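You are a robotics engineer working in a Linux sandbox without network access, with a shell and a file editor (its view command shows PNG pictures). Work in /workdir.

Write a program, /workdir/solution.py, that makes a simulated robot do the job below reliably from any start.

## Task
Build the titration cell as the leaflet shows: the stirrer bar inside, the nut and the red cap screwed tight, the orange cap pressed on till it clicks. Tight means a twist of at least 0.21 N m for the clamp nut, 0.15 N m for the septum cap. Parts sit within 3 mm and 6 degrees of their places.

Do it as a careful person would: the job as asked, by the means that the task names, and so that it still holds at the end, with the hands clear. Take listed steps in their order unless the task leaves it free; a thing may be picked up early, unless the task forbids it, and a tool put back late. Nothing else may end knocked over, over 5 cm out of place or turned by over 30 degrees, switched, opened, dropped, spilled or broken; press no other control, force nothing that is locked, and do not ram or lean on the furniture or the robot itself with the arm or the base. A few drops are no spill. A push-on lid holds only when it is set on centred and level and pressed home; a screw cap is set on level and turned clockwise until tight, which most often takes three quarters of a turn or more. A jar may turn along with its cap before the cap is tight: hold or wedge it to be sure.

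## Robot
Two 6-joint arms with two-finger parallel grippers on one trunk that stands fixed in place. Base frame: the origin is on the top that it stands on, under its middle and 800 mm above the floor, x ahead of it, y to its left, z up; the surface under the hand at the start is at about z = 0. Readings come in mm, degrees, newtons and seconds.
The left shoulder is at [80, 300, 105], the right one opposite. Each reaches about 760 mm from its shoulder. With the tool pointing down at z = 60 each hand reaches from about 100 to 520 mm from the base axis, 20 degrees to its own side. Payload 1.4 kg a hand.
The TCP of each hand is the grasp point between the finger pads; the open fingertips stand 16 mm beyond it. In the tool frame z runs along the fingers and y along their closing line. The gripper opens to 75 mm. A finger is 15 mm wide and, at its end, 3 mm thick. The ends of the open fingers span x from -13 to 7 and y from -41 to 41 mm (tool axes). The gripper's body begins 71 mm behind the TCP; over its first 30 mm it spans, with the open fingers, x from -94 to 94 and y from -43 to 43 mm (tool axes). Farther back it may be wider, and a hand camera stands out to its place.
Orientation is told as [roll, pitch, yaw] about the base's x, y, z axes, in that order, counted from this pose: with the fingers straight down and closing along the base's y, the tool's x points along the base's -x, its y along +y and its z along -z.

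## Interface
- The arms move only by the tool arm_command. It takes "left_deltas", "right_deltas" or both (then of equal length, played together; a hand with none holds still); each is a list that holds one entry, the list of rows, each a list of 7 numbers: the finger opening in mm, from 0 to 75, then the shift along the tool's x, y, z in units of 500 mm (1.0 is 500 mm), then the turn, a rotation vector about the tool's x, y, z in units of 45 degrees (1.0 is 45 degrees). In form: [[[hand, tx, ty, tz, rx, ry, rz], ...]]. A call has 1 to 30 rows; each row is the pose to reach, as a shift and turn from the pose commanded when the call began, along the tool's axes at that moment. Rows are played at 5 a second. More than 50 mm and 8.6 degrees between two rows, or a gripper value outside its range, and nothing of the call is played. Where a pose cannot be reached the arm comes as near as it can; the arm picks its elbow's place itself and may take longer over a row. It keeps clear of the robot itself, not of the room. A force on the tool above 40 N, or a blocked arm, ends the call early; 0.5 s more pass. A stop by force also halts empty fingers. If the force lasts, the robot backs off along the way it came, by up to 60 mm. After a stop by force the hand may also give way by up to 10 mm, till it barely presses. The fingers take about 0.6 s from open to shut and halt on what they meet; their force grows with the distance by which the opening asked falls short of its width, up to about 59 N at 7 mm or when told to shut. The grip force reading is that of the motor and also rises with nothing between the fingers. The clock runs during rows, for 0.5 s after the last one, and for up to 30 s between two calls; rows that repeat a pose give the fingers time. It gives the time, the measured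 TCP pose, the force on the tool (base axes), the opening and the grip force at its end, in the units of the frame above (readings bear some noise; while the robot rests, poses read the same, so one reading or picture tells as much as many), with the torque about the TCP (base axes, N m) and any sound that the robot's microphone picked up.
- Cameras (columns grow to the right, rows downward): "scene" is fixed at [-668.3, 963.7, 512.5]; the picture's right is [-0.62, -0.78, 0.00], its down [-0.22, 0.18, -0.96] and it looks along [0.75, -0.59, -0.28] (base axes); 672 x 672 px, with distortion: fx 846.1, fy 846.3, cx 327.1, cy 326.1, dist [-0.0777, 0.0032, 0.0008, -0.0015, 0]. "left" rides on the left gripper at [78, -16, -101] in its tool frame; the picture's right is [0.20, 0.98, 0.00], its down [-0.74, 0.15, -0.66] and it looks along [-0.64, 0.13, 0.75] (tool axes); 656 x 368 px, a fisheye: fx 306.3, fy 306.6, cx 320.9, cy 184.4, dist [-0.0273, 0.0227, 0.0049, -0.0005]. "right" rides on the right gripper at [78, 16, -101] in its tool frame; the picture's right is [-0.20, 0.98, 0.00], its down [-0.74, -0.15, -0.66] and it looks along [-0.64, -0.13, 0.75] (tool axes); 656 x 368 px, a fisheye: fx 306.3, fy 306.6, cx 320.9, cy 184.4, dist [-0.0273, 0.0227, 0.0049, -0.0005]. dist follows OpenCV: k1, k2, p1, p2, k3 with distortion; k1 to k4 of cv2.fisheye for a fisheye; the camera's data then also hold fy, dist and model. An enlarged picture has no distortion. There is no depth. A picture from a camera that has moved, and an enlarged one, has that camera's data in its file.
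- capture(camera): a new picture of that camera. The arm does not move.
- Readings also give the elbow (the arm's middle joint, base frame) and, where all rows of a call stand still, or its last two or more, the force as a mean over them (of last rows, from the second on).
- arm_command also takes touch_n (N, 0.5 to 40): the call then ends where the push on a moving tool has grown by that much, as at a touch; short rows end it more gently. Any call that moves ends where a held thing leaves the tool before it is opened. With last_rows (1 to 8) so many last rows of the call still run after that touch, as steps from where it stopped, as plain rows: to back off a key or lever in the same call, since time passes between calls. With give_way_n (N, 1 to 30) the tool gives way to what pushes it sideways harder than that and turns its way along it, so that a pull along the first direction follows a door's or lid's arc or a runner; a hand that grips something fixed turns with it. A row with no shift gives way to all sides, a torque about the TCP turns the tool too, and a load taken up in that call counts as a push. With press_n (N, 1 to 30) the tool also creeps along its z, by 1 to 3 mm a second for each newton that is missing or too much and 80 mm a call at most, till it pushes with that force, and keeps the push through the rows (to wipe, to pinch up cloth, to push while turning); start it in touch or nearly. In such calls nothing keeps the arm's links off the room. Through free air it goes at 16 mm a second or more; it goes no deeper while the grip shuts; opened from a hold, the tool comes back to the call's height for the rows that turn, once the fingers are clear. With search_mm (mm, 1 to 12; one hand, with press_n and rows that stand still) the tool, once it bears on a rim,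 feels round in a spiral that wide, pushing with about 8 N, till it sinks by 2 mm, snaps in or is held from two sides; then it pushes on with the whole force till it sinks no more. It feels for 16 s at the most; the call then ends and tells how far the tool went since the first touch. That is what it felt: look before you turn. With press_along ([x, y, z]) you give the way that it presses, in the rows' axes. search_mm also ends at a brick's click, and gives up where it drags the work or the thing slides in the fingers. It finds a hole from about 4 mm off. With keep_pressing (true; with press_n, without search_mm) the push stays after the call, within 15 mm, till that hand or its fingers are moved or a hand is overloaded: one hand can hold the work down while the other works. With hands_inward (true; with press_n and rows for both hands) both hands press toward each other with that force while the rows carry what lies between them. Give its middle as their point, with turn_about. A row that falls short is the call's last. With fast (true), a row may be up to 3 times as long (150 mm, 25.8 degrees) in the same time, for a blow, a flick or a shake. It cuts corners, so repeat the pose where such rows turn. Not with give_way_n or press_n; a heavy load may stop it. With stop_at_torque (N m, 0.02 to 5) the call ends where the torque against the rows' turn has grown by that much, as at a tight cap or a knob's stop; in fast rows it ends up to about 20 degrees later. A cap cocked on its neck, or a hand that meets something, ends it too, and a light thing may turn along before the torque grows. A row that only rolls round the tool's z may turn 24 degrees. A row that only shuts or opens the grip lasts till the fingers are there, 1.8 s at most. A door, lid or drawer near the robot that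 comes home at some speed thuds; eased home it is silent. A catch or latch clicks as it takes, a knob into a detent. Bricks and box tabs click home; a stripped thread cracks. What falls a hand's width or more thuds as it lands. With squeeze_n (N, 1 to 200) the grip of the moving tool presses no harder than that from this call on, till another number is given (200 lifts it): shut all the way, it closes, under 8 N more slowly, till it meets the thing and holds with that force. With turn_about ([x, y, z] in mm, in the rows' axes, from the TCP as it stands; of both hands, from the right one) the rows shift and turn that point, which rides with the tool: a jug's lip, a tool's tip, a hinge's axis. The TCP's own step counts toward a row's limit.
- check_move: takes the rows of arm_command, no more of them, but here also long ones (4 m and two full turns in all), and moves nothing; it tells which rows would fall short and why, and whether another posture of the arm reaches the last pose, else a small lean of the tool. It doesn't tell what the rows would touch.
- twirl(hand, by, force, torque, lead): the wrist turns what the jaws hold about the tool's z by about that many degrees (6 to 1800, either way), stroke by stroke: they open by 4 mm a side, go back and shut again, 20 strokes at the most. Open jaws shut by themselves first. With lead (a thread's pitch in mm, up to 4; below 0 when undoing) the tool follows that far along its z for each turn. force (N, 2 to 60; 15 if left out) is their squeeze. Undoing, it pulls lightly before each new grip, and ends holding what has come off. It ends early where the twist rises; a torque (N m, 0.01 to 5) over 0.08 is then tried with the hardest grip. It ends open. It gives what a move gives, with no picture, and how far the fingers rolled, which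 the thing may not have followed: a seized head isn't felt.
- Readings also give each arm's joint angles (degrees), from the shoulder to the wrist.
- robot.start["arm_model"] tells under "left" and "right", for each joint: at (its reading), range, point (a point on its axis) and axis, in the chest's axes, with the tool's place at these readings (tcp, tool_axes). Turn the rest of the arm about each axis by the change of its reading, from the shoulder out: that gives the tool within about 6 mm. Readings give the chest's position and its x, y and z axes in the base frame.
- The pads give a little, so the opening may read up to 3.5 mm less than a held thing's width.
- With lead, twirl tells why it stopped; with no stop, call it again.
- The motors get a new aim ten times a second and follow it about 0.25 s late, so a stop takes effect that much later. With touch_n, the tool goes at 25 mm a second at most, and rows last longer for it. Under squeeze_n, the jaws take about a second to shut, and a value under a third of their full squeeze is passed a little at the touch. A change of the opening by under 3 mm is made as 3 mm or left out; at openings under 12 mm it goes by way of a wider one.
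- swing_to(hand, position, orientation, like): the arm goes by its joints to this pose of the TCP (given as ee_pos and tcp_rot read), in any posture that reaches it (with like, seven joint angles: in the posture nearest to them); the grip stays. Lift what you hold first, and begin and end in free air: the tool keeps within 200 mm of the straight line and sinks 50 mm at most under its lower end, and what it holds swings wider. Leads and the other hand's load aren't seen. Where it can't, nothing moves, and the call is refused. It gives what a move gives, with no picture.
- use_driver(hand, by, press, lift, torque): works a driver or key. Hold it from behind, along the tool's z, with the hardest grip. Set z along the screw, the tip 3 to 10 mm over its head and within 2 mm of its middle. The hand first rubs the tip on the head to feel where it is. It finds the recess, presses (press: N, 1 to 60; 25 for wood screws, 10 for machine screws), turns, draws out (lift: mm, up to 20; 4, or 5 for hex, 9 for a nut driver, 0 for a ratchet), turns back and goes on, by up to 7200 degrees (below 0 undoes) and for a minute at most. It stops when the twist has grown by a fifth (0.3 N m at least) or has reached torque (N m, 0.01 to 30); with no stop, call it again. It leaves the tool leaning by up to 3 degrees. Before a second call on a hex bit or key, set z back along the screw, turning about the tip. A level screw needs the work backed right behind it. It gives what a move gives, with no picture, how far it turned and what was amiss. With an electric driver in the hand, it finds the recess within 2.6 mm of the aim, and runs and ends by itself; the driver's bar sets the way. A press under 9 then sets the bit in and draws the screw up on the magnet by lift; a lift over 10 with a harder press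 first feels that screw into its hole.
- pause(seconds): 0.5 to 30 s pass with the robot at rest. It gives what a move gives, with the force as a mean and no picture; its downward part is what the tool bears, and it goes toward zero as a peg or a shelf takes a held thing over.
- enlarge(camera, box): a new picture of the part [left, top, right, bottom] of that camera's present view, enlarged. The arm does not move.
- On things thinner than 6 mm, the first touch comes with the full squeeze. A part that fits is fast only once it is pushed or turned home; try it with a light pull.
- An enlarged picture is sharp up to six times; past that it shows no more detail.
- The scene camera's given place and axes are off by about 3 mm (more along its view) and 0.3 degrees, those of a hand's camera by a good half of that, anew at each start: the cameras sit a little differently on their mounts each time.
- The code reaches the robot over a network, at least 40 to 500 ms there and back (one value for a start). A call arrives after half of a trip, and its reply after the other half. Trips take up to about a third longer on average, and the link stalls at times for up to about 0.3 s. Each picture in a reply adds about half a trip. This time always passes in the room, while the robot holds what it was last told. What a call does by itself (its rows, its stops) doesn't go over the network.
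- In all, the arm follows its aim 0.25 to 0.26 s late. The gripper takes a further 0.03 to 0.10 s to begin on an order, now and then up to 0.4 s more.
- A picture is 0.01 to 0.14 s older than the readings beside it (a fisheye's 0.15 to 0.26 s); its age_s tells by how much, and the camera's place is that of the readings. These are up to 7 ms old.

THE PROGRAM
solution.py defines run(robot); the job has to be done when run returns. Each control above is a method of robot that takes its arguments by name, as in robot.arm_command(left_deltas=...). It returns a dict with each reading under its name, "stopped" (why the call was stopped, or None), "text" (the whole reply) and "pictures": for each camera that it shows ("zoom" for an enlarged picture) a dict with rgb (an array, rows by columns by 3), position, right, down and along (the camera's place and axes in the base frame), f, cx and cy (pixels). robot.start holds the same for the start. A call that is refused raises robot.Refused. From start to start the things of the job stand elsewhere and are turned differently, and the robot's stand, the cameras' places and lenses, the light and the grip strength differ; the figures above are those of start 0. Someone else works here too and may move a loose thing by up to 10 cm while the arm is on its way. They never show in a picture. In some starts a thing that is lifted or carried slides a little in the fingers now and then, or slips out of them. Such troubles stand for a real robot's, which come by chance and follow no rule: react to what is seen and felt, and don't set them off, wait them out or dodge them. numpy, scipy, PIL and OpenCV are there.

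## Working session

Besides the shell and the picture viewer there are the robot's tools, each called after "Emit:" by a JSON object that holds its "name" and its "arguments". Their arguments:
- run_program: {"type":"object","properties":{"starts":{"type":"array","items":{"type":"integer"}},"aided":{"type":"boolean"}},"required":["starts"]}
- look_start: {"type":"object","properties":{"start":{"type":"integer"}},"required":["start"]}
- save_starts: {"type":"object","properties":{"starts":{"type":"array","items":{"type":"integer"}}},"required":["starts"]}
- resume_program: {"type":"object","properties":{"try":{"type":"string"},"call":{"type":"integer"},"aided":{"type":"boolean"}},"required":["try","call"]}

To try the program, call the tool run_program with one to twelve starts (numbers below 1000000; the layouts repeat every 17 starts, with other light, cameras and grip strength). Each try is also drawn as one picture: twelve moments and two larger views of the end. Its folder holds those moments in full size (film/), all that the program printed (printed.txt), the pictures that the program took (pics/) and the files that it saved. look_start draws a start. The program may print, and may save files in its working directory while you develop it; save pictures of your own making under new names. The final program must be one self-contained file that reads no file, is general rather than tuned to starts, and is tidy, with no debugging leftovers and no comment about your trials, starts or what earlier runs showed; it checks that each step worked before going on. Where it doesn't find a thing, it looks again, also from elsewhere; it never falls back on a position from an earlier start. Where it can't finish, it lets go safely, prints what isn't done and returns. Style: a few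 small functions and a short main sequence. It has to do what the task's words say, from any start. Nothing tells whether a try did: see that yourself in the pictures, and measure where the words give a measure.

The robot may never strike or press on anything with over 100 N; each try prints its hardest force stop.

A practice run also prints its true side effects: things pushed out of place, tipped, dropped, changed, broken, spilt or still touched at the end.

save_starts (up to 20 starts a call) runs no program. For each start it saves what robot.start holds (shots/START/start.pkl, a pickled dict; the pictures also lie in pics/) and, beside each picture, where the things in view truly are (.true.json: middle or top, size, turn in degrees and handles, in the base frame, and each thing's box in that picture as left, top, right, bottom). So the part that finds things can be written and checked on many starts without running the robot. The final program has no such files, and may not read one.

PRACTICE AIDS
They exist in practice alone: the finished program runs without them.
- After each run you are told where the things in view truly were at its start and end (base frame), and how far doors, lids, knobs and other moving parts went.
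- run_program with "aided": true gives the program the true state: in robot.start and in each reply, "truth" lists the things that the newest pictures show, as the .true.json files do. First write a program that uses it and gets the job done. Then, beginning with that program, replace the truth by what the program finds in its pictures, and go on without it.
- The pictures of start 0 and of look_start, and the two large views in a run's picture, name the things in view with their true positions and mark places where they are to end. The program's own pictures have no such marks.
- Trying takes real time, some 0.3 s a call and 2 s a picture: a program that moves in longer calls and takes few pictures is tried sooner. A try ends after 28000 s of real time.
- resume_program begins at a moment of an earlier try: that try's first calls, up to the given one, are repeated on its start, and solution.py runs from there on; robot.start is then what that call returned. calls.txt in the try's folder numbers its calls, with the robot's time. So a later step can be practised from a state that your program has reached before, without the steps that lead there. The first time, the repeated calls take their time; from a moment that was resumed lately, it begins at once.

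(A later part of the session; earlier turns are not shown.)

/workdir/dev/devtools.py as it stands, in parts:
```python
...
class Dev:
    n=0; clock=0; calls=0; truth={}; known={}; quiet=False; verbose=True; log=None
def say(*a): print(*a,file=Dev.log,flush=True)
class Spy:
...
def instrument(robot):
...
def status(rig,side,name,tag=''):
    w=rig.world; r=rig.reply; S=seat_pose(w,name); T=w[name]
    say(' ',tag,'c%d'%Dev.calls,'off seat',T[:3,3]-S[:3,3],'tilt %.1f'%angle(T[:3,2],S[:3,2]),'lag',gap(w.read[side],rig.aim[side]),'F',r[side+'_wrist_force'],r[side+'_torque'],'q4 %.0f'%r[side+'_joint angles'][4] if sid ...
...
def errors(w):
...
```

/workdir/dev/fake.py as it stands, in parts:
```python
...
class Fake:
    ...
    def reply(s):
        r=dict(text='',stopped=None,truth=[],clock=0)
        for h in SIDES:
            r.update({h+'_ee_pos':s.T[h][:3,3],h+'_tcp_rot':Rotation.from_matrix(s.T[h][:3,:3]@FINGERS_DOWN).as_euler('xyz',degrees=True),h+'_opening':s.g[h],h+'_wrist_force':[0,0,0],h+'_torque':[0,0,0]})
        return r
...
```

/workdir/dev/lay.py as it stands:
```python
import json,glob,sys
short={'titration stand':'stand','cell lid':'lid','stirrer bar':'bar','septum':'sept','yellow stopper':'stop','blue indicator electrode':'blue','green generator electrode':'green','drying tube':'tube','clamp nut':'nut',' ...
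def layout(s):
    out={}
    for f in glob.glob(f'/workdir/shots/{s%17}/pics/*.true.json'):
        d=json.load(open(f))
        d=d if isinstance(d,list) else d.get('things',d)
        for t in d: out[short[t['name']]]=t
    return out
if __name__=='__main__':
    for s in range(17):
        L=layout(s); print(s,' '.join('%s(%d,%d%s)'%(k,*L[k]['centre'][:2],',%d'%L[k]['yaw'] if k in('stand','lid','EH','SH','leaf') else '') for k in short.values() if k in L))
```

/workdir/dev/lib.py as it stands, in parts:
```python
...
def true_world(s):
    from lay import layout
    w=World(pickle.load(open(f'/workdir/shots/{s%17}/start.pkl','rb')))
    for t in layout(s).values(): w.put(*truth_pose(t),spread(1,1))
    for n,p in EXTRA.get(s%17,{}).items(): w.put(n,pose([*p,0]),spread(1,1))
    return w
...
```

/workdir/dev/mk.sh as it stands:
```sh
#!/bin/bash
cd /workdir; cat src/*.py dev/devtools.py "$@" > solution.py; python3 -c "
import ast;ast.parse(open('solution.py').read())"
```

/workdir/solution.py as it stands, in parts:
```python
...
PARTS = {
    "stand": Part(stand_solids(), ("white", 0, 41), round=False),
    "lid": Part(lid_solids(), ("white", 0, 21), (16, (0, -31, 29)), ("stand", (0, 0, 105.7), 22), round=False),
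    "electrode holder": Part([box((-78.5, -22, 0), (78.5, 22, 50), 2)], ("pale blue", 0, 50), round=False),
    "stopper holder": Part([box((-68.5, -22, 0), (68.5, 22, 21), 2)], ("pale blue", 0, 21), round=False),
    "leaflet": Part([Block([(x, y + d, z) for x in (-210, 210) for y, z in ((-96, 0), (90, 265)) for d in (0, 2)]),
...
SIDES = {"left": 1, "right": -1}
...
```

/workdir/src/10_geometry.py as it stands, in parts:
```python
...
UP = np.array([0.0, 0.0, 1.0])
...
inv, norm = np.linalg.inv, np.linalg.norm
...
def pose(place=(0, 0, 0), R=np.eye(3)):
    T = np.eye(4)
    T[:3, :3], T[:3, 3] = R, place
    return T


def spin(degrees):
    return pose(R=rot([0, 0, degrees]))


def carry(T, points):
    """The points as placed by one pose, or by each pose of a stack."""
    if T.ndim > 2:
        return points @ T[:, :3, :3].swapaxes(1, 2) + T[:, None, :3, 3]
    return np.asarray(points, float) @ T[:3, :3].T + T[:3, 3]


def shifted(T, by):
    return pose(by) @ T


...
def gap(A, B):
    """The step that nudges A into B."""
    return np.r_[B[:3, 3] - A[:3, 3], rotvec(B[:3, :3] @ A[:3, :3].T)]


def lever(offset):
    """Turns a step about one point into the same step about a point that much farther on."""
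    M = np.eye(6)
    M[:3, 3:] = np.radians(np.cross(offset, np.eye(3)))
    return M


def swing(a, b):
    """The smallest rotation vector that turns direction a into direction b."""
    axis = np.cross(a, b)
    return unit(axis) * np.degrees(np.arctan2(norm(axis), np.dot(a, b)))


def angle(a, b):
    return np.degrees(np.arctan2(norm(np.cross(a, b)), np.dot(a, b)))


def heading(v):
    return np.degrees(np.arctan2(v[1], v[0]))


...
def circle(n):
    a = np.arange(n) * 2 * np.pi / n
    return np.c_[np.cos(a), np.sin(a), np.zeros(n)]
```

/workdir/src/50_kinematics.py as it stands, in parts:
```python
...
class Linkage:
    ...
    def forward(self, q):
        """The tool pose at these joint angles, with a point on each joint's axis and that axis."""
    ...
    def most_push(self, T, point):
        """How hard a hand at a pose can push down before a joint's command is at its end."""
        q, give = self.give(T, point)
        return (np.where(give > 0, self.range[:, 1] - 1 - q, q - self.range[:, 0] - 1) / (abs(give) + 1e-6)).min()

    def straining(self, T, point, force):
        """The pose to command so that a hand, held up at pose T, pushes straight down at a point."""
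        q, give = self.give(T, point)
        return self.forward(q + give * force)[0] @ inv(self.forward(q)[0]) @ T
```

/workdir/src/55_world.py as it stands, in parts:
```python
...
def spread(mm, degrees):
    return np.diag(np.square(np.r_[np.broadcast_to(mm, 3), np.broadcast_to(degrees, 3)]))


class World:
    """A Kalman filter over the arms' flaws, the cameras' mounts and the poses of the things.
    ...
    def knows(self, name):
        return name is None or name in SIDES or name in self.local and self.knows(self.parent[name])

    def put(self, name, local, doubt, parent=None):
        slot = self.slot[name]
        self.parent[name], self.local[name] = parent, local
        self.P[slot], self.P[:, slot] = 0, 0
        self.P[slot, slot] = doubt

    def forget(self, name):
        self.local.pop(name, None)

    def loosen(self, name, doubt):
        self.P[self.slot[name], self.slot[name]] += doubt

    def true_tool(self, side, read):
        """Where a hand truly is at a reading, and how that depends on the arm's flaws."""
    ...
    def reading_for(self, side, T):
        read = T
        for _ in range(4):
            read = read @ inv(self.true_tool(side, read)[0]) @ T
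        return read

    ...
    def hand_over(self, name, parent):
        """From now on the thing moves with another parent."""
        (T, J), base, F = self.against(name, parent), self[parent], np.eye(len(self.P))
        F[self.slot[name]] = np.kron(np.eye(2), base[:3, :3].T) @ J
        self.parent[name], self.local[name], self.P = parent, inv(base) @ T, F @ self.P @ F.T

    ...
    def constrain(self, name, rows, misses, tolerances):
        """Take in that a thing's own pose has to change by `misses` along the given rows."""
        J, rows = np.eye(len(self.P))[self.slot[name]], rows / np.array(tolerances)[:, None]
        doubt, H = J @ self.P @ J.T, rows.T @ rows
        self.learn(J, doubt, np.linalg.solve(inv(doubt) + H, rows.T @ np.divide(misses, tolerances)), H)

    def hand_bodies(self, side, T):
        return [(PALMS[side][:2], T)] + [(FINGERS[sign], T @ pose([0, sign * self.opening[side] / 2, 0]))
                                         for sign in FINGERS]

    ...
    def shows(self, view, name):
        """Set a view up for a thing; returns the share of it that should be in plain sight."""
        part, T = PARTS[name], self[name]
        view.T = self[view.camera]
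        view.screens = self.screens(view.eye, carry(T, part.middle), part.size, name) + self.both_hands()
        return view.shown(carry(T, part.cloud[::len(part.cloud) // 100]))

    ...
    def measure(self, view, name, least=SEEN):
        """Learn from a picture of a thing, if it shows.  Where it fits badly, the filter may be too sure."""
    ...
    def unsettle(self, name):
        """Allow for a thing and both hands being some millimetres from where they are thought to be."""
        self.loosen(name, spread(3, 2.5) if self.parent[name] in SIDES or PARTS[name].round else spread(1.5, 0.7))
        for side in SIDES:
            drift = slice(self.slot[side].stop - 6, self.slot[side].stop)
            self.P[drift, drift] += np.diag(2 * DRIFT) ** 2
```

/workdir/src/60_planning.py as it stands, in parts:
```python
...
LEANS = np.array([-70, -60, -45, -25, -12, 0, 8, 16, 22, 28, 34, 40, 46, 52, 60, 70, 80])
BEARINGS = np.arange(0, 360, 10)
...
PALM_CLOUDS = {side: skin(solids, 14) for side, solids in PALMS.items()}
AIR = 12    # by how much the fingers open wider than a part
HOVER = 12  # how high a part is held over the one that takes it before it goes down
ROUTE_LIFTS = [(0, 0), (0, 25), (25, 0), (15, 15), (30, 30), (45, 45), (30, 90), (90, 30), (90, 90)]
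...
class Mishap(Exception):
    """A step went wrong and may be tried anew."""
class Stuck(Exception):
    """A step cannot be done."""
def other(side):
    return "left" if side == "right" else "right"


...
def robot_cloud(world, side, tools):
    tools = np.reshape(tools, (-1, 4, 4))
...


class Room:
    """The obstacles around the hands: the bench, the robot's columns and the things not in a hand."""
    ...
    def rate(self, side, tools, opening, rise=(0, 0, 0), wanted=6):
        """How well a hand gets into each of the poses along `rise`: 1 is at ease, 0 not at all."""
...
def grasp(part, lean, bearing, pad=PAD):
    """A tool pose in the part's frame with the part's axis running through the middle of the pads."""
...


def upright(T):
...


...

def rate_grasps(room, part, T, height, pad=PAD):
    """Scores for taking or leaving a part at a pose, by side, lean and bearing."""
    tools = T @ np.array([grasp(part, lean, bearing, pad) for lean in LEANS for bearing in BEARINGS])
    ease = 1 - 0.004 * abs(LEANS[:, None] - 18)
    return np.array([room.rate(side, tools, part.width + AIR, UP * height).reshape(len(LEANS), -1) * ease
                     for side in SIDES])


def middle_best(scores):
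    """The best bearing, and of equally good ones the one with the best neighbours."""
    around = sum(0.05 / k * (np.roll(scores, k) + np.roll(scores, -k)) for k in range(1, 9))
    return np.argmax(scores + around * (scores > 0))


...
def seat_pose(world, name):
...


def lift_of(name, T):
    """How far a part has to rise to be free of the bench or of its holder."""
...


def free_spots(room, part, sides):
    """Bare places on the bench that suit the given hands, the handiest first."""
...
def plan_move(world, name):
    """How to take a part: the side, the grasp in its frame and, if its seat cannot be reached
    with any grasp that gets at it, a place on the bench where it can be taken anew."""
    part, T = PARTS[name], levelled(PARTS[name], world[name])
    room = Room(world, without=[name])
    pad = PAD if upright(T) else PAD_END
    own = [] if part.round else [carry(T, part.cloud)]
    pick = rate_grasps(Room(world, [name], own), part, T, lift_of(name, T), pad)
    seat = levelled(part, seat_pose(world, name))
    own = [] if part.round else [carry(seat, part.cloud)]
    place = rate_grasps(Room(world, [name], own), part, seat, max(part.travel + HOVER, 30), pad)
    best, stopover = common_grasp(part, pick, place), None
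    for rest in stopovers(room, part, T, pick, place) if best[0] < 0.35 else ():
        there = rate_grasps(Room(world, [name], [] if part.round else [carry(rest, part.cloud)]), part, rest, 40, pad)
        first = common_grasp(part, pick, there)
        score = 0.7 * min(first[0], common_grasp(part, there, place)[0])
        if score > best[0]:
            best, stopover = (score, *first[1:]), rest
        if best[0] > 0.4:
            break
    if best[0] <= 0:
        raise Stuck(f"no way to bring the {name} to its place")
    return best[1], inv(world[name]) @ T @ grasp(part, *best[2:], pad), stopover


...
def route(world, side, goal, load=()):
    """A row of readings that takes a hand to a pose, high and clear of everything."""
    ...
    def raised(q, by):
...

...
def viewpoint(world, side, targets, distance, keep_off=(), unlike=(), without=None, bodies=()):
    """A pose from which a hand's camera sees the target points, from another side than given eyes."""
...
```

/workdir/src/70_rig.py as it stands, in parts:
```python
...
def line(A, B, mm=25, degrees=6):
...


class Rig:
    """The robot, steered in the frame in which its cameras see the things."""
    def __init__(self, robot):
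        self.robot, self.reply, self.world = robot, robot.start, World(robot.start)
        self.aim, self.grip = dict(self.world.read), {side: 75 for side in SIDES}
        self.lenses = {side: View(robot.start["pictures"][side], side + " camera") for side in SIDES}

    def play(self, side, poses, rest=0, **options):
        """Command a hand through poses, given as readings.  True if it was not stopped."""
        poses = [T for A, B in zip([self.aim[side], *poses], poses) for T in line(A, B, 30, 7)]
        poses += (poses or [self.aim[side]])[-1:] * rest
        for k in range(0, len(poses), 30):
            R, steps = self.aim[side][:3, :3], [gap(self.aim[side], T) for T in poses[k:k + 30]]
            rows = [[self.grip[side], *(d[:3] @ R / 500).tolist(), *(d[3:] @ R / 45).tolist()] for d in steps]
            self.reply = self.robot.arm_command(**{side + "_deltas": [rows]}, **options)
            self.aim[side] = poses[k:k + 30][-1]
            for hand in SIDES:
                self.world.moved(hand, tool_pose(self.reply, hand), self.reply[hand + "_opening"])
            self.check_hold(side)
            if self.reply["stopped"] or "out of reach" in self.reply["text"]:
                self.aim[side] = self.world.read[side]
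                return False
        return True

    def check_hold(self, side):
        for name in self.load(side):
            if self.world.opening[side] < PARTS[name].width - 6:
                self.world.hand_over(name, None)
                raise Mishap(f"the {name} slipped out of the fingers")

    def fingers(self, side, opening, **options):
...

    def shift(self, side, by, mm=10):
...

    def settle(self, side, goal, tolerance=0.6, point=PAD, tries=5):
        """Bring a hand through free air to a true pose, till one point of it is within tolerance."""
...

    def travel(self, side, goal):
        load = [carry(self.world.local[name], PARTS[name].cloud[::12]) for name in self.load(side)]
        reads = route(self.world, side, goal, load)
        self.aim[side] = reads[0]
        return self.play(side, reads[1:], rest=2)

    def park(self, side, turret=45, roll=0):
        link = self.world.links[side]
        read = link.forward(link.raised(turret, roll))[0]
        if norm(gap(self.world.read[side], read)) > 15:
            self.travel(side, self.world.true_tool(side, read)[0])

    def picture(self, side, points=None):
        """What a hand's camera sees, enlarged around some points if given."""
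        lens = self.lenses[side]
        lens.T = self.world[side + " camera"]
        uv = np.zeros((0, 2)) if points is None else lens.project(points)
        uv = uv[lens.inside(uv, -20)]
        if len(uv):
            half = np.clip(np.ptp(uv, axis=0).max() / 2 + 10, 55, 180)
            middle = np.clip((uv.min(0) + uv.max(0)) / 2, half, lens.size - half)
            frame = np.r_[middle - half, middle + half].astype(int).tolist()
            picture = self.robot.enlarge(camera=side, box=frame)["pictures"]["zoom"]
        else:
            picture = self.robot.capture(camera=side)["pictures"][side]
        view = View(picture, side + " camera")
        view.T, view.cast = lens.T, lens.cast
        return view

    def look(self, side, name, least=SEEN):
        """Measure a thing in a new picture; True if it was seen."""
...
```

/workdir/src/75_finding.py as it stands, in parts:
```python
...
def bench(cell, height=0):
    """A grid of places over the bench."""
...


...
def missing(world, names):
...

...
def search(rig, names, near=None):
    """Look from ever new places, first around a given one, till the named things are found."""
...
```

```bash
cd /workdir && python3 - <<'EOF'
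def sub(f,a,b,n=1):
    s=open(f).read(); assert a in s,(f,a); open(f,'w').write(s.replace(a,b,n))
def between(f,a,b,new):
    s=open(f).read(); i=s.index(a); j=s.index(b,i) if b else len(s); open(f,'w').write(s[:i]+new+s[j:])
P='src/60_planning.py'
sub(P,'''AIR = 12    # by how much the fingers open wider than a part
''','''AIR = 12    # by how much the fingers open wider than a part to take it
SLACK = 8   # and to leave it
''')
between(P,'def rate_grasps(','def middle_best','''def rate_grasps(room, part, T, height, pad, seated=False):
    """Scores for taking a part at a pose, or for leaving it in its seat, by side, lean and bearing."""
    tools = T @ np.array([grasp(part, lean, bearing, pad) for lean in LEANS for bearing in BEARINGS])
    scores = np.array([rate_holds(room, side, part, T, tools, height, seated) for side in SIDES])
    return scores.reshape(len(SIDES), len(LEANS), -1) * (1 - 0.004 * abs(LEANS[:, None] - 18))


def rate_holds(room, side, part, T, tools, height, seated):
    scores = room.rate(side, tools, part.width + (SLACK if seated else AIR), UP * height)
    for i in np.flatnonzero(scores) if seated and part.push else ():
        scores[i] *= np.clip(room.world.links[side].most_push(tools[i], T[:3, 3]) / part.push, 0, 1) ** 2
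    return scores


''')
sub(P,'max(part.travel + HOVER, 30), pad)','max(part.travel + HOVER, 30), pad, True)')
R='src/70_rig.py'
between(R,'    def travel(','    def picture(','''    def travel(self, side, goal):
        """Take a hand to a true pose, high over everything.  True if it got there."""
        load = [carry(self.world.local[name], PARTS[name].cloud[::12]) for name in self.load(side)]
        reads = route(self.world, side, goal, load)
        self.aim[side] = reads[0]
        return self.play(side, reads[1:], rest=2) or norm(gap(self.world[side], goal)) < 20

    def park(self, side, turret=45, roll=0):
        link = self.world.links[side]
        read = link.forward(link.raised(turret, roll))[0]
        if norm(gap(self.world.read[side], read)) > 15:
            self.travel(side, self.world.true_tool(side, read)[0])

    def reach(self, side, goal):
        """Travel to a pose, if need be with the other hand out of the way."""
        if not self.travel(side, goal):
            self.park(other(side))
            if not self.travel(side, goal):
                raise Mishap(f"the {side} hand was stopped on its way")

''')
sub(R,'''            self.aim[side] = poses[k:k + 30][-1]
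''','''            self.aim[side] = poses[k:k + 30][-1]
            self.heard += "".join(row for row in self.reply["text"].splitlines() if row.startswith("heard"))
''')
sub(R,'''            self.check_hold(side)
            if self.reply["stopped"] or "out of reach" in self.reply["text"]:
                self.aim[side] = self.world.read[side]
                return False
''','''            halted = self.reply["stopped"] or "out of reach" in self.reply["text"]
            if halted:
                self.aim[side] = self.world.read[side]
            self.check_hold()
            if halted:
                return False
''')
sub(R,'''    def check_hold(self, side):
        for name in self.load(side):
            if self.world.opening[side] < PARTS[name].width - 6:
                self.world.hand_over(name, None)
                raise Mishap(f"the {name} slipped out of the fingers")
''','''    def check_hold(self):
        for side in SIDES:
            for name in self.load(side):
                if self.world.opening[side] < 0.6 * PARTS[name].width - 1:
                    self.world.hand_over(name, None)
                    raise Mishap(f"the {name} slipped out of the fingers")
''')
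sub(R,'''        self.aim, self.grip = dict(self.world.read), {side: 75 for side in SIDES}
''','''        self.aim, self.grip, self.heard = dict(self.world.read), {side: 75 for side in SIDES}, ""
''')
EOF
cat > src/80_skills.py <<'EOF'


# ---------------------------------------------------------------- taking and leaving

FIRM, LIGHT = 200, 12  # the squeeze to hold with, and one at which the fingers slip before a thread suffers


def take(rig, name):
    """Pick a part up.  Returns the hand, and a stopover if the part needs one."""
    world, part = rig.world, PARTS[name]
    side, held, stopover = plan_move(world, name)
    lift = UP * lift_of(name, world[name])
    rig.park(other(side))
    rig.grip[side] = part.width + AIR
    rig.reach(side, shifted(world[name] @ held, lift))
    for height in (lift, UP * 14, UP * 0):
        rig.settle(side, shifted(world[name] @ held, height), 1.0)
        if not rig.look(side, name):
            raise Mishap(f"the {name} is not where it was")
    rig.settle(side, world[name] @ held, 0.7)
    pinch(rig, side, name, FIRM)
    centre_in_hand(world, side, name)
    rig.shift(side, lift, 5)
    allow_slip(world, name)
    rig.look(side, name)
    return side, stopover


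def pinch(rig, side, name, squeeze):
    if abs(rig.fingers(side, 0, squeeze_n=squeeze) - PARTS[name].width + 1.5) > 4:
        raise Mishap(f"the fingers missed the {name}")


def at_grip(world, name, mm, degrees):
    """The doubt of a held part that may have shifted, and turned about the spot where it is held."""
    arm = lever(-world.local[name][:3, :3] @ PARTS[name].tips)
    return arm @ spread(mm, degrees) @ arm.T


def centre_in_hand(world, side, name):
    """The fingers have drawn a part into their middle plane, and it moves with them."""
    world.hand_over(name, side)
    world.loosen(name, at_grip(world, name, (0.3, 3, 0.3), (3, 1, 3)))
    T = world.local[name]
    axis, grip = T[:3, 2], carry(T, PARTS[name].tips)
    rows = np.array([[0, 1, 0, 0, 0, 0], [0, 0, 0, *np.cross(axis, [0, 1, 0])]]) @ lever(grip - T[:3, 3])
    world.constrain(name, rows, [-grip[1], -np.degrees(axis[1])], [0.15, 0.4])


def allow_slip(world, name):
    """Allow for a held part having slid down or swung between the fingers."""
    down = np.r_[world[world.parent[name]][2, :3] * [1, 0, 1], 0, 0, 0]
    world.loosen(name, np.outer(down, down) + at_grip(world, name, (0.25, 0.03, 0.25), (0.1, 1.5, 0.1)))


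def holding_spin(world, side, name, T, height, seated):
    """The spin of a part's pose that suits the hand that holds it."""
    part = PARTS[name]
    spins = np.array([spin(b) for b in (BEARINGS if part.round and upright(T) else [0])])
    return spins[middle_best(rate_holds(Room(world), side, part, T, T @ spins @ inv(world.local[name]), height, seated))]


def lower(rig, side, name, floor, slow_over):
    """Let a held part down till it rests on something or is 3 mm under a height; slowly over another."""
    world, behind = rig.world, 0
    while behind < 5 and world[name][2, 3] > floor - 3:
        before = world[name][2, 3]
        step = min(max(before - floor, 0) + 3, 7 if before > slow_over else 20)
        rig.shift(side, -UP * step, 1.5)
        behind += step - (before - world[name][2, 3])
    rig.shift(side, UP * max(behind - 3, 0), 1.5)


def let_go(rig, side, name, parent):
    """Open the fingers and draw them away."""
    world = rig.world
    world.hand_over(name, parent)
    world.loosen(name, spread(1, 1.5))
    rig.aim[side] = world.read[side]
    rig.fingers(side, PARTS[name].width + SLACK, squeeze_n=FIRM)
    rig.shift(side, UP * 28 - world[side][:3, 2] * 10, 5)


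def set_down(rig, side, name, rest):
    """Stand a held part on the bench."""
    world = rig.world
    rest = rest @ holding_spin(world, side, name, rest, 40, False)
    rig.reach(side, shifted(rest @ inv(world.local[name]), UP * 30))
    allow_slip(world, name)
    rig.look(side, name)
    rig.settle(side, shifted(rest @ inv(world.local[name]), UP * 8))
    lower(rig, side, name, rest[2, 3] - 6, 0)
    let_go(rig, side, name, None)
    world.loosen(name, spread((1, 1, 5), 1))
    tilt = swing(world[name][:3, 2], rest[:3, 2])
    world.constrain(name, np.eye(6)[2:5], [rest[2, 3] - world[name][2, 3], *tilt[:2]], [0.2, 0.3, 0.3])


# ---------------------------------------------------------------- fitting in

def hosts(name):
    return hosts(PARTS[name].host) + [PARTS[name].host] if PARTS[name].host else []


def off_seat(world, name):
    """How far a part is beside its seat and over it, and by how much it is turned against it."""
    T, seat = world[name], seat_pose(world, name)
    turned_by = angle(T[:3, 2], seat[:3, 2]) if PARTS[name].round else norm(gap(seat, T)[3:])
    return norm((T - seat)[:2, 3]), (T - seat)[2, 3], turned_by


def post_watcher(rig, side, name, tool):
    """Put the free hand where its camera sees a held part's foot from another side than the working one."""
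    world, part = rig.world, PARTS[name]
    eye = carry(tool, world.local[side + " camera"][:3, 3])
    foot = tool @ world.local[name]
    targets = np.vstack([carry(foot, circle(6) * part.width / 2 + UP * z) for z in (-4, 2, 8, 14)])
    tools = np.array([shifted(tool, UP * z) for z in (-part.travel, 0, 40)])
    keep_off = [robot_cloud(world, side, tools), robot_cloud(world, side, world[side])]
    goal = viewpoint(world, other(side), targets, 230, keep_off, [eye], name, world.hand_bodies(side, tool))
    rig.grip[other(side)] = 75
    return goal is not None and rig.travel(other(side), goal)


def check_stand(rig, watcher):
    """Make sure that the stand is still where it was; True if it is."""
    world = rig.world
    if world.shows(rig.lenses[watcher], "stand") < 0.5 or rig.look(watcher, "stand"):
        return True
    find_again(rig, "stand")
    return False


def look_at_seat(rig, hands, name):
    """Measure a part and what takes it; True if any camera saw the part."""
    world, seen = rig.world, False
    around = np.vstack([carry(world[thing], PARTS[thing].hull) for thing in (name, PARTS[name].host)])
    for hand in hands:
        view = rig.picture(hand, around)
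        for host in hosts(name)[-2:]:
            if world.shows(view, host) > 0.4:
                world.measure(view, host)
        seen |= world.measure(view, name)
    return seen


def over_seat(world, name, turn, height):
    """The tool pose that holds a part at a height over the mouth of its seat."""
    return shifted(seat_pose(world, name) @ turn @ inv(world.local[name]), UP * (PARTS[name].travel + height))


def bring(rig, side, name):
    """Carry a part to over its seat.  Returns its spin there, and the hands that watch it."""
    world = rig.world
    for _ in range(2):
        turn = holding_spin(world, side, name, seat_pose(world, name), PARTS[name].travel + HOVER, True)
        watched = post_watcher(rig, side, name, over_seat(world, name, turn, 4))
        if not watched or check_stand(rig, other(side)):
            break
    rig.reach(side, over_seat(world, name, turn, HOVER))
    return turn, [other(side), side] if watched else [side]


def align(rig, side, name, turn, hands):
    """Line a held part up just over the mouth of its seat."""
    world = rig.world
    entry = (0, 0, 0) if PARTS[name].round else PARTS["clamp nut"].seat  # the lid meets the stud first
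    allow_slip(world, name)
    for height in (HOVER, 4, 4):
        rig.settle(side, over_seat(world, name, turn, height), 0.5, carry(world.local[name], entry))
        if not look_at_seat(rig, hands, name):
            raise Mishap(f"the {name} cannot be seen in the fingers")
    rig.settle(side, over_seat(world, name, turn, 3), 0.4, carry(world.local[name], entry))


def press(rig, side, point, force):
    """Push straight down at a point, stir a little to overcome friction, and ease off again."""
    start, read = rig.aim[side], rig.world.read[side]
    ramp = [start @ inv(read) @ rig.world.links[side].straining(read, point, f)
            for f in np.linspace(0, force, int(force / 2) + 2)]
    stir = [shifted(ramp[-1], by) for by in circle(6) * 2.5]
    if rig.play(side, ramp[1:] + stir + ramp[-1:], rest=2):
        rig.play(side, ramp[-2::-1], rest=1)
    else:
        rig.play(side, [start], rest=1)


def push_home(rig, side, name, hands):
    """Push a part that has been let down ever harder, as long as it is in line.  True if it is in."""
    world, part, rig.heard = rig.world, PARTS[name], ""
    for force in range(0, part.push + 1, 5):
        if force > 10 and len(hands) > 1:
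            rig.park(other(side))
            hands.remove(other(side))
        if force:
            press(rig, side, world[name][:3, 3], force)
        allow_slip(world, name)
        look_at_seat(rig, hands, name)
        beside, over, _ = off_seat(world, name)
        if name == "orange cap":
            if "click" in rig.heard:
                return True
        elif over < part.rest + 0.9 and beside < 2.2 and force >= min(part.push, 10) * (not part.twist):
            return True
        if beside > 2.2 and over > part.travel - 3:
            return False
    return name != "orange cap" and over < part.rest + 2 and beside < 2.2


def insert(rig, side, name):
    """Bring a held part into its seat, in a few attempts.  Returns the hands that watch it."""
    world, part = rig.world, PARTS[name]
    turn, hands = bring(rig, side, name)
    for _ in range(4):
        align(rig, side, name, turn, hands)
        floor = seat_pose(world, name)[2, 3]
        if name == "stirrer bar":
            rig.shift(side, UP * (floor - world[name][2, 3]), 3)
            return hands
        lower(rig, side, name, floor, floor + part.travel - 5)
        if push_home(rig, side, name, hands):
            return hands
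        rig.shift(side, UP * (floor + part.travel + HOVER - world[name][2, 3]), 3)
        world.unsettle(name)
    raise Mishap(f"the {name} does not go in")


# ---------------------------------------------------------------- screwing

def about(point, degrees):
    return pose(point) @ spin(degrees) @ pose(-point)


def stroke_range(world, side, name):
    """How far the hand can swing clockwise and back about a part's axis, in degrees."""
    room, axis = Room(world, [name]), world[name][:3, 3]
    steps = np.arange(1, 25) * 5
    free = [room.rate(side, np.array([about(axis, way * a) @ world[side] for a in steps]),
                      PARTS[name].width + AIR, -UP * PARTS[name].rest) for way in (-1, 1)]
    return [5 * int(np.cumprod(scores > 0.25).sum()) for scores in free]


def swing_hand(rig, side, axis, degrees, step, **options):
    """Turn the hand's command about an upright axis, keeping the strain that it has."""
    world, count = rig.world, int(abs(degrees) / step) + 1
    strain = rig.aim[side] @ inv(world.read[side])
    turns = [about(axis, degrees * (k + 1) / count) for k in range(count)]
    return rig.play(side, [strain @ world.reading_for(side, T @ world[side]) for T in turns], rest=1, **options)


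def twist(rig, side, axis):
    """The torque (N m) with which a part resists being turned clockwise about its axis."""
    arm = (rig.world[side][:3, 3] - axis) / 1000
    return rig.reply[side + "_torque"][2] + np.cross(arm, rig.reply[side + "_wrist_force"])[2]


def regrip(rig, side, name, hold, squeeze):
    """Open, swing round to a hold given by the tool's pose against the part's origin, and shut again."""
    world = rig.world
    rig.aim[side] = world.read[side]
    rig.fingers(side, PARTS[name].width + AIR)
    swing_hand(rig, side, world[name][:3, 3], gap(world[side], hold)[5], 6.5)
    world.loosen(name, spread((0.3, 0.3, 0.5), 0.3))
    if not look_at_seat(rig, [side], name) or off_seat(world, name)[0] > 3.5:
        raise Mishap(f"the {name} came off its thread")
    rig.settle(side, shifted(hold, world[name][:3, 3]), 0.8)
    pinch(rig, side, name, squeeze)


def tighten(rig, side, name):
    """Turn a firmly held part in small steps; True once it resists with the twist that it needs."""
    axis, turned_by, resisted = rig.world[name][:3, 3], 0, 0
    while turned_by < 20 and resisted < PARTS[name].twist:
        step = 2 if resisted < 0.12 else 0.7
        swing_hand(rig, side, axis, -step, 1)
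        turned_by, resisted = turned_by + step, twist(rig, side, axis)
    return resisted >= PARTS[name].twist


def screw(rig, side, name):
    """Run a part down its thread stroke by stroke in a light grip, then tighten it in a firm one."""
    world, part = rig.world, PARTS[name]
    rig.park(other(side))
    ahead, back = stroke_range(world, side, name)
    stroke = min(ahead + back, 120)
    if stroke < 20:
        raise Stuck(f"no room to turn the {name}")
    back = np.clip(stroke / 2, stroke - ahead, back)
    hold = spin(back) @ shifted(world[side], -world[name][:3, 3])
    world.hand_over(name, part.host)
    pinch(rig, side, name, LIGHT)
    degrees = stroke - back
    for _ in range(int(3600 / stroke)):
        axis, rig.aim[side] = world[name][:3, 3], shifted(world.read[side], -UP * 3)
        free = swing_hand(rig, side, axis, -degrees, 4.5, stop_at_torque=0.2) and twist(rig, side, axis) < 0.17
        if not free:
            regrip(rig, side, name, spin(min(15 - stroke / 2, 0)) @ hold, FIRM)
            if tighten(rig, side, name):
                return
        regrip(rig, side, name, hold, LIGHT)
        degrees = stroke
    raise Stuck(f"the {name} does not get tight")
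EOF
cat > src/90_main.py <<'EOF'


# ---------------------------------------------------------------- the job

def find_again(rig, name):
    """Search for a thing that is not where it should be, beginning there."""
    near = rig.world[name][:3, 3]
    rig.world.forget(name)
    search(rig, [name], near)
    if not rig.world.knows(name):
        raise Stuck(f"the {name} is lost")


def free_hands(rig):
    """Stand what the hands hold on the bench, and take them away."""
    world = rig.world
    for side in SIDES:
        if not rig.load(side):
            rig.aim[side] = world.read[side]
            rig.fingers(side, min(world.opening[side] + SLACK, 75), squeeze_n=FIRM)
        if world[side][2, 3] < 260:
            rig.shift(side, UP * 30 - world[side][:3, 2] * 10, 5)
        rig.park(side)
    for side in SIDES:
        for name in rig.load(side):
            spot = next(free_spots(Room(world), PARTS[name], [side]))
            set_down(rig, side, name, pose(spot) @ spin(heading(world[name][:3, 0])))
            rig.park(side)


def in_place(world, name):
    beside, over, turned_by = off_seat(world, name)
    return beside < 2.8 and abs(over) < 2.5 and turned_by < 5


def install(rig, name):
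    """Take a part, bring it into its seat, fasten it and check that it stays there."""
    world, part = rig.world, PARTS[name]
    for _ in range(3):
        side, stopover = take(rig, name)
        if stopover is None:
            break
        set_down(rig, side, name, stopover)
    hands = insert(rig, side, name)
    if part.twist:
        screw(rig, side, name)
        hands = [side]
    let_go(rig, side, name, part.host)
    if name == "stirrer bar":
        world.forget(name)
    elif not (look_at_seat(rig, hands, name) and in_place(world, name)):
        raise Mishap(f"the {name} does not sit in its place")


def persist(rig, name):
    """Install a part; after a mishap, clear the hands, find the part again and start over."""
    for attempt in range(6):
        try:
            if attempt:
                free_hands(rig)
            if attempt and rig.world.knows(name):
                find_again(rig, name)
            return install(rig, name)
        except Mishap as mishap:
            print(mishap)
    raise Stuck(f"the {name} could not be put in place")


def run(robot):
    rig, todo = Rig(robot), list(STEPS)
    try:
        for side in SIDES:
            rig.shift(side, UP * 15)
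            rig.park(side)
        survey(rig)
        for name in missing(rig.world, ["stand", *STEPS]):
            raise Stuck(f"the {name} was not found")
        while todo:
            persist(rig, todo[0])
            print("in place:", todo.pop(0))
    except (Stuck, Mishap, robot.Refused) as trouble:
        print(f"{trouble}; not done: {', '.join(todo)}")
    free_hands(rig)
EOF
cat > dev/main12.py <<'EOF'
_run=run
def wrap_log(fn,after=None,before=None):
    f=globals()[fn]
    def g(*a,**k):
        if before: before(*a)
        r=f(*a,**k)
        if after: after(r,*a)
        return r
    globals()[fn]=g
def print(*a): say('PRINT',*a,'c%d t%d'%(Dev.calls,Dev.clock)); sys.stdout.write(' '.join(map(str,a))+'\n') if not str(a[0]).startswith('in place') else 0
def st(tag): return lambda r,rig,side,name,*a: status(rig,side,name,tag+(' %s'%r if isinstance(r,(bool,np.bool_)) else ''))
wrap_log('survey',lambda r,rig: say('SURVEY %d calls %d pics %.0fs'%(Dev.calls,Dev.n,Dev.clock),errors(rig.world)))
wrap_log('install',lambda r,rig,name: say('truth',Dev.truth.get(name)),lambda rig,name: (say('==',name,'c%d'%Dev.calls),setattr(Dev,'name',name)))
wrap_log('plan_move',lambda r,w,name: say('plan',r[0],'lean %.0f'%angle(r[1][:3,2],-UP),'stop',None if r[2] is None else r[2][:3,3]))
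wrap_log('take',lambda r,rig,name: say('held',rig.world.local[name][:3,3],rig.world.local[name][:3,2],rig.reply[r[0]+'_opening']))
wrap_log('bring',lambda r,rig,side,name: say('hands',r[1]))
for fn in ('align','lower','push_home','regrip','tighten'): wrap_log(fn,st(fn))
wrap_log('press',lambda r,rig,side,p,f: status(rig,side,Dev.name,'pressed %d'%f),lambda rig,side,p,f: status(rig,side,Dev.name,'seen'))
wrap_log('in_place',lambda r,w,name: say('in_place',r,np.array(off_seat(w,name))))
wrap_log('stroke_range',lambda r,*a: say('range',r))
def _sw(r,rig,side,axis,deg,step):
    if deg<0: say('  turn %.1f did %.1f tw %.2f'%(deg,gap(Dev.before,rig.world[side])[5],twist(rig,side,axis)),r,rig.reply[side+'_wrist_force'],rig.reply[side+'_finger_force'])
wrap_log('swing_hand',_sw,lambda rig,side,*a: setattr(Dev,'before',rig.world[side]))
wrap_log('find_again',lambda r,rig,name: say('refound',name,rig.world[name][:3,3],rig.world[name][:3,2],Dev.known.get(name)))
_play=Rig.play
def play(self,side,poses,rest=0,**o):
    r=_play(self,side,poses,rest,**o)
    if norm(self.reply[side+'_wrist_force'])>9: say('   F',Dev.calls,self.reply[side+'_wrist_force'],'lag',gap(self.world.read[side],self.aim[side]))
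    return r
Rig.play=play
def run(robot):
    _run(instrument(robot))
EOF
cat > dev/t18.py <<'EOF'
exec(open('/workdir/dev/fake.py').read())
s=int(sys.argv[2]); os.chdir('/tmp'); f=Fake(s); World.measure=lambda s,v,n,*a: True
def survey(rig):
    tw=true_world(s)
    for n in tw.things: rig.world.put(n,tw[n],spread(1,1))
_p=pinch
def pinch(rig,side,name,sq): f.width=PARTS[name].width-1.5; return _p(rig,side,name,sq)
def lower(rig,side,name,floor,slow): rig.shift(side,UP*(max(floor,0)+PARTS[name].rest-rig.world[name][2,3]))
tw_n=[0]
def twist(rig,side,axis): tw_n[0]+=1; return .5*(tw_n[0]%10>5)
_pr=press
def press(rig,*a): _pr(rig,*a); rig.heard='click'
def in_place(w,n): return True
def picture(self,side,points=None): v=self.lenses[side]; v.T=self.world[v.camera]; return v
Rig.picture=picture
exec(open(sys.argv[1]).read())
run(f)
EOF
sed -i "s/h+'_torque':\[0,0,0\]/h+'_torque':[0,0,0],h+'_finger_force':0/" dev/fake.py
time python3 dev/t18.py /workdir/dev/main12.py 6; grep -E 'plan|range|hands|PRINT' /tmp/log.txt | tr '\n' ';' | cut -c1-1500
```

```text
Traceback (most recent call last):
  File "/workdir/dev/t18.py", line 17, in <module>
    run(f)
    ~~~^^^
  File "<string>", line 32, in run
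  File "/workdir/src/90_main.py", line 73, in run
    rig.shift(side, UP * 15)
    ~~~~~~~~~^^^^^^^^^^^^^^^
  File "/workdir/src/70_rig.py", line 52, in shift
    return self.play(side, line(self.aim[side], shifted(self.aim[side], by), mm), rest=1)
           ~~~~~~~~~^^^^^^^^^^^^^^^^^^^^^^^^^^^^^^^^^^^^^^^^^^^^^^^^^^^^^^^^^^^^^^^^^^^^^
  File "<string>", line 27, in play
  File "/workdir/src/70_rig.py", line 26, in play
    self.reply = self.robot.arm_command(**{side + "_deltas": [rows]}, **options)
                 ~~~~~~~~~~~~~~~~~~~~~~^^^^^^^^^^^^^^^^^^^^^^^^^^^^^^^^^^^^^^^^^
  File "devtools", line 26, in f
  File "devtools", line 18, in say
TypeError: print() got an unexpected keyword argument 'file'

real	0m1.809s
user	0m1.753s
sys	0m0.084s
```

```bash
cd /workdir && sed -i "s/^def say(\*a): print(/import builtins\ndef say(*a): builtins.print(/" dev/devtools.py && time python3 dev/t18.py /workdir/dev/main12.py 6; grep -E 'plan|range|hands|PRINT' /tmp/log.txt | tr '\n' ';' | cut -c1-1500
```

```text
SURVEY 4 calls 0 pics 0s  ?stand ?electrode holder ?stopper holder ?leaflet ?stirrer bar ?lid ?clamp nut ?septum ?red cap ?yellow stopper ?blue electrode ?green electrode ?drying tube ?orange cap;plan right lean 0 stop None;hands ['left', 'right'];PRINT in place: stirrer bar c17 t0;plan left lean 22 stop None;hands ['right', 'left'];PRINT in place: lid c35 t0;plan right lean 16 stop None;hands ['left', 'right'];range [60, 90];PRINT in place: clamp nut c66 t0;plan right lean 22 stop None;hands ['left', 'right'];PRINT in place: septum c85 t0;plan left lean 28 stop None;hands ['right', 'left'];range [50, 55];PRINT in place: red cap c119 t0;plan right lean 22 stop None;hands ['left', 'right'];PRINT in place: yellow stopper c137 t0;plan right lean 34 stop None;hands ['left',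 'right'];PRINT in place: blue electrode c155 t0;plan right lean 16 stop [140. -20.   0.];plan left lean 40 stop None;hands ['right', 'left'];PRINT in place: green electrode c188 t0;plan right lean 28 stop None;hands ['left', 'right'];PRINT in place: drying tube c206 t0;== orange cap c206;plan right lean 34 stop None;hands ['left', 'right'];PRINT in place: orange cap c221 t0;
real	1m7.708s
user	1m8.102s
sys	0m0.400s
```

```bash
cd /workdir && dev/mk.sh dev/main12.py
```

```text
(no output)
```

Emit:
{"name": "run_program", "arguments": {"starts": [131,123,125], "aided": true}}

```text
start 131: the program ran to its end; ended at 2190 s after 1229 calls; force stops 0; side effects: none; picture: runs/018_start131/film.png
truly, at the start (base frame, mm): titration stand middle [286.0, 29.0, 67.0], turned -44.0 degrees; cell lid middle [318.0, 304.0, 24.0], turned 124.0 degrees; stirrer bar middle [461.0, -25.0, 15.0], turned -77.0 degrees; septum middle [320.0, -211.0, 8.0], turned 17.0 degrees; yellow stopper middle [511.0, -164.0, 16.0], turned 140.0 degrees; blue indicator electrode middle [372.0, -182.0, 65.0], turned -87.0 degrees; green generator electrode middle [457.0, -276.0, 49.0], turned 105.0 degrees; drying tube middle [375.0, -238.0, 69.0], turned -87.0 degrees; clamp nut middle [435.0, 300.0, 9.0], turned 108.0 degrees; septum cap middle [131.0, 81.0, 11.0], turned 111.0 degrees; drying tube cap middle [448.0, -87.0, 8.0], turned 14.0 degrees; electrode holder middle [372.0, -182.0, 25.0], turned -87.0 degrees; leaflet middle [579.0, 350.0, 133.0], turned -90.0 degrees; stopper holder middle [260.0, -190.0, 11.0], turned -90.0 degrees
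truly, at the end (base frame, mm): titration stand middle [286.0, 29.0, 67.0], turned -44.0 degrees; cell lid middle [290.0, 33.0, 129.0], turned -44.0 degrees; yellow stopper middle [308.0, 21.0, 140.0], turned -164.0 degrees; blue indicator electrode middle [277.0, 52.0, 121.0], turned -51.0 degrees; green generator electrode middle [279.0, 22.0, 121.0], turned 160.0 degrees; drying tube middle [408.0, 292.0, 11.0], turned 74.0 degrees; clamp nut middle [325.0, 70.0, 135.0], turned 66.0 degrees; drying tube cap middle [437.0, 284.0, 13.0], turned 88.0 degrees; stopper holder middle [260.0, -190.0, 11.0], turned -90.0 degrees; electrode holder middle [372.0, -182.0, 25.0], turned -87.0 degrees; leaflet middle [579.0, 350.0, 133.0], turned -90.0 degrees
the orange cap is not where it was
the orange cap does not go in
no way to bring the orange cap to its place; not done: orange cap

start 123: the program crashed; ended at 570 s after 316 calls; force stops 0; side effects: kf bar is still touched; picture: runs/018_start123/film.png
truly, at the start (base frame, mm): titration stand middle [304.0, 15.0, 67.0], turned 10.0 degrees; cell lid middle [376.0, 271.0, 24.0], turned -25.0 degrees; septum middle [301.0, -192.0, 8.0], turned 99.0 degrees; yellow stopper middle [188.0, -255.0, 9.0], turned 95.0 degrees; blue indicator electrode middle [367.0, -204.0, 65.0], turned -83.0 degrees; green generator electrode middle [507.0, -133.0, 49.0], turned 115.0 degrees; drying tube middle [374.0, -260.0, 69.0], turned -83.0 degrees; clamp nut middle [183.0, 175.0, 9.0], turned -96.0 degrees; septum cap middle [299.0, 152.0, 11.0], turned -164.0 degrees; drying tube cap middle [128.0, -45.0, 8.0], turned 93.0 degrees; electrode holder middle [367.0, -204.0, 25.0], turned -83.0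 degrees; leaflet middle [578.0, 368.0, 133.0], turned -91.0 degrees; stopper holder middle [250.0, -188.0, 11.0], turned -82.0 degrees
truly, at the end (base frame, mm): titration stand middle [216.0, 22.0, 67.0], turned 10.0 degrees; cell lid middle [376.0, 271.0, 24.0], turned -25.0 degrees; stirrer bar middle [340.0, -399.0, 15.0], turned -129.0 degrees; septum middle [301.0, -192.0, 8.0], turned 99.0 degrees; yellow stopper middle [188.0, -255.0, 9.0], turned 95.0 degrees; blue indicator electrode middle [367.0, -204.0, 65.0], turned -83.0 degrees; green generator electrode middle [507.0, -133.0, 49.0], turned 115.0 degrees; drying tube middle [374.0, -260.0, 69.0], turned -83.0 degrees; clamp nut middle [183.0, 175.0, 9.0], turned -96.0 degrees; septum cap middle [299.0, 152.0, 11.0], turned -164.0 degrees; drying tube cap middle [128.0, -45.0, 8.0], turned 93.0 degrees; electrode holder middle [367.0, -204.0, 25.0], turned -83.0 degrees; stopper holder middle [250.0, -188.0, 11.0], turned -82.0 degrees
the stand is lost; not done: stirrer bar, lid, clamp nut, septum, red cap, yellow stopper, blue electrode, green electrode, drying tube, orange cap
Traceback (most recent call last):
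  File "solution.py", line 1814, in run
    _run(instrument(robot))
    ~~~~^^^^^^^^^^^^^^^^^^^
  File "solution.py", line 1701, in run
    free_hands(rig)
    ~~~~~~~~~~^^^^^
  File "solution.py", line 1645, in free_hands
    set_down(rig, side, name, pose(spot) @ spin(heading(world[name][:3, 0])))
    ~~~~~~~~^^^^^^^^^^^^^^^^^^^^^^^^^^^^^^^^^^^^^^^^^^^^^^^^^^^^^^^^^^^^^^^^^
  File "solution.py", line 1408, in set_down
    lower(rig, side, name, rest[2, 3] - 6, 0)
    ~~~~~^^^^^^^^^^^^^^^^^^^^^^^^^^^^^^^^^^^^
  File "solution.py", line 1789, in g
    if after: after(r,*a)
              ~~~~~^^^^^^
  File "solution.py", line 1793, in <lambda>
    def st(tag): return lambda r,rig,side,name,*a: status(rig,side,name,tag+(' %s'%r if isinstance(r,(bool,np.bool_)) else ''))
                                                   ~~~~~~^^^^^^^^^^^^^^^^^^^^^^^^^^^^^^^^^^^^^^^^^^^^^^^^^^^^^^^^^^^^^^^^^^^^^^
  File "solution.py", line 1762, in status
    w=rig.world; r=rig.reply; S=seat_pose(w,name); T=w[name]
                                ~~~~~~~~~^^^^^^^^
  File "solution.py", line 885, in seat_pose
    part, host = PARTS[name], world[PARTS[name].host]
                              ~~~~~^^^^^^^^^^^^^^^^^^
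  File "solution.py", line 642, in __getitem__
    return self.locate(name)[0]
           ~~~~~~~~~~~^^^^^^
  File "solution.py", line 636, in locate
    T = base @ self.local[name]
               ~~~~~~~~~~^^^^^^
KeyError: 'stand'

start 125: the program crashed; ended at 2851 s after 1320 calls; force stops 0; side effects: kf drier cap is still touched; picture: runs/018_start125/film.png
truly, at the start (base frame, mm): titration stand middle [353.0, -87.0, 67.0], turned -166.0 degrees; cell lid middle [339.0, 112.0, 24.0], turned -162.0 degrees; stirrer bar middle [187.0, -424.0, 15.0], turned -121.0 degrees; septum middle [170.0, -372.0, 8.0], turned 27.0 degrees; yellow stopper middle [290.0, -260.0, 16.0], turned 104.0 degrees; blue indicator electrode middle [478.0, -353.0, 65.0], turned -96.0 degrees; green generator electrode middle [311.0, -493.0, 49.0], turned 23.0 degrees; drying tube middle [472.0, -409.0, 69.0], turned -96.0 degrees; clamp nut middle [192.0, -93.0, 9.0], turned -179.0 degrees; septum cap middle [437.0, 162.0, 11.0], turned -22.0 degrees; drying tube cap middle [195.0, 69.0, 8.0], turned -97.0 degrees; leaflet middle [581.0, 155.0, 133.0], turned -89.0 degrees; stopper holder middle [260.0, -390.0, 11.0], turned -90.0 degrees; electrode holder middle [478.0, -353.0, 25.0], turned -96.0 degrees
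truly, at the end (base frame, mm): titration stand middle [353.0, -87.0, 67.0], turned -166.0 degrees; cell lid middle [355.0, -93.0, 129.0], turned -166.0 degrees; stirrer bar middle [343.0, -78.0, 50.0], turned -91.0 degrees; septum middle [344.0, -47.0, 154.0], turned 151.0 degrees; yellow stopper middle [335.0, -102.0, 140.0], turned 156.0 degrees; blue indicator electrode middle [378.0, -92.0, 121.0], turned -65.0 degrees; green generator electrode middle [351.0, -77.0, 121.0], turned 157.0 degrees; drying tube middle [212.0, -49.0, 138.0], turned -137.0 degrees; clamp nut middle [367.0, -142.0, 135.0], turned 139.0 degrees; septum cap middle [344.0, -47.0, 155.0], turned -61.0 degrees; drying tube cap middle [207.0, -55.0, 167.0], turned 168.0 degrees; stopper holder middle [260.0, -390.0, 11.0], turned -90.0 degrees; leaflet middle [581.0, 155.0, 133.0], turned -89.0 degrees; electrode holder middle [478.0, -353.0, 25.0], turned -96.0 degrees
the orange cap does not go in
the right hand was stopped on its way
the right hand was stopped on its way
the right hand was stopped on its way
the right hand was stopped on its way
the right hand was stopped on its way
the orange cap could not be put in place; not done: orange cap
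Traceback (most recent call last):
  File "solution.py", line 1814, in run
    _run(instrument(robot))
    ~~~~^^^^^^^^^^^^^^^^^^^
  File "solution.py", line 1701, in run
    free_hands(rig)
    ~~~~~~~~~~^^^^^
  File "solution.py", line 1645, in free_hands
    set_down(rig, side, name, pose(spot) @ spin(heading(world[name][:3, 0])))
    ~~~~~~~~^^^^^^^^^^^^^^^^^^^^^^^^^^^^^^^^^^^^^^^^^^^^^^^^^^^^^^^^^^^^^^^^^
  File "solution.py", line 1404, in set_down
    rig.reach(side, shifted(rest @ inv(world.local[name]), UP * 30))
    ~~~~~~~~~^^^^^^^^^^^^^^^^^^^^^^^^^^^^^^^^^^^^^^^^^^^^^^^^^^^^^^^
  File "solution.py", line 1074, in reach
    raise Mishap(f"the {side} hand was stopped on its way")
<run_path>.Mishap: the right hand was stopped on its way
```

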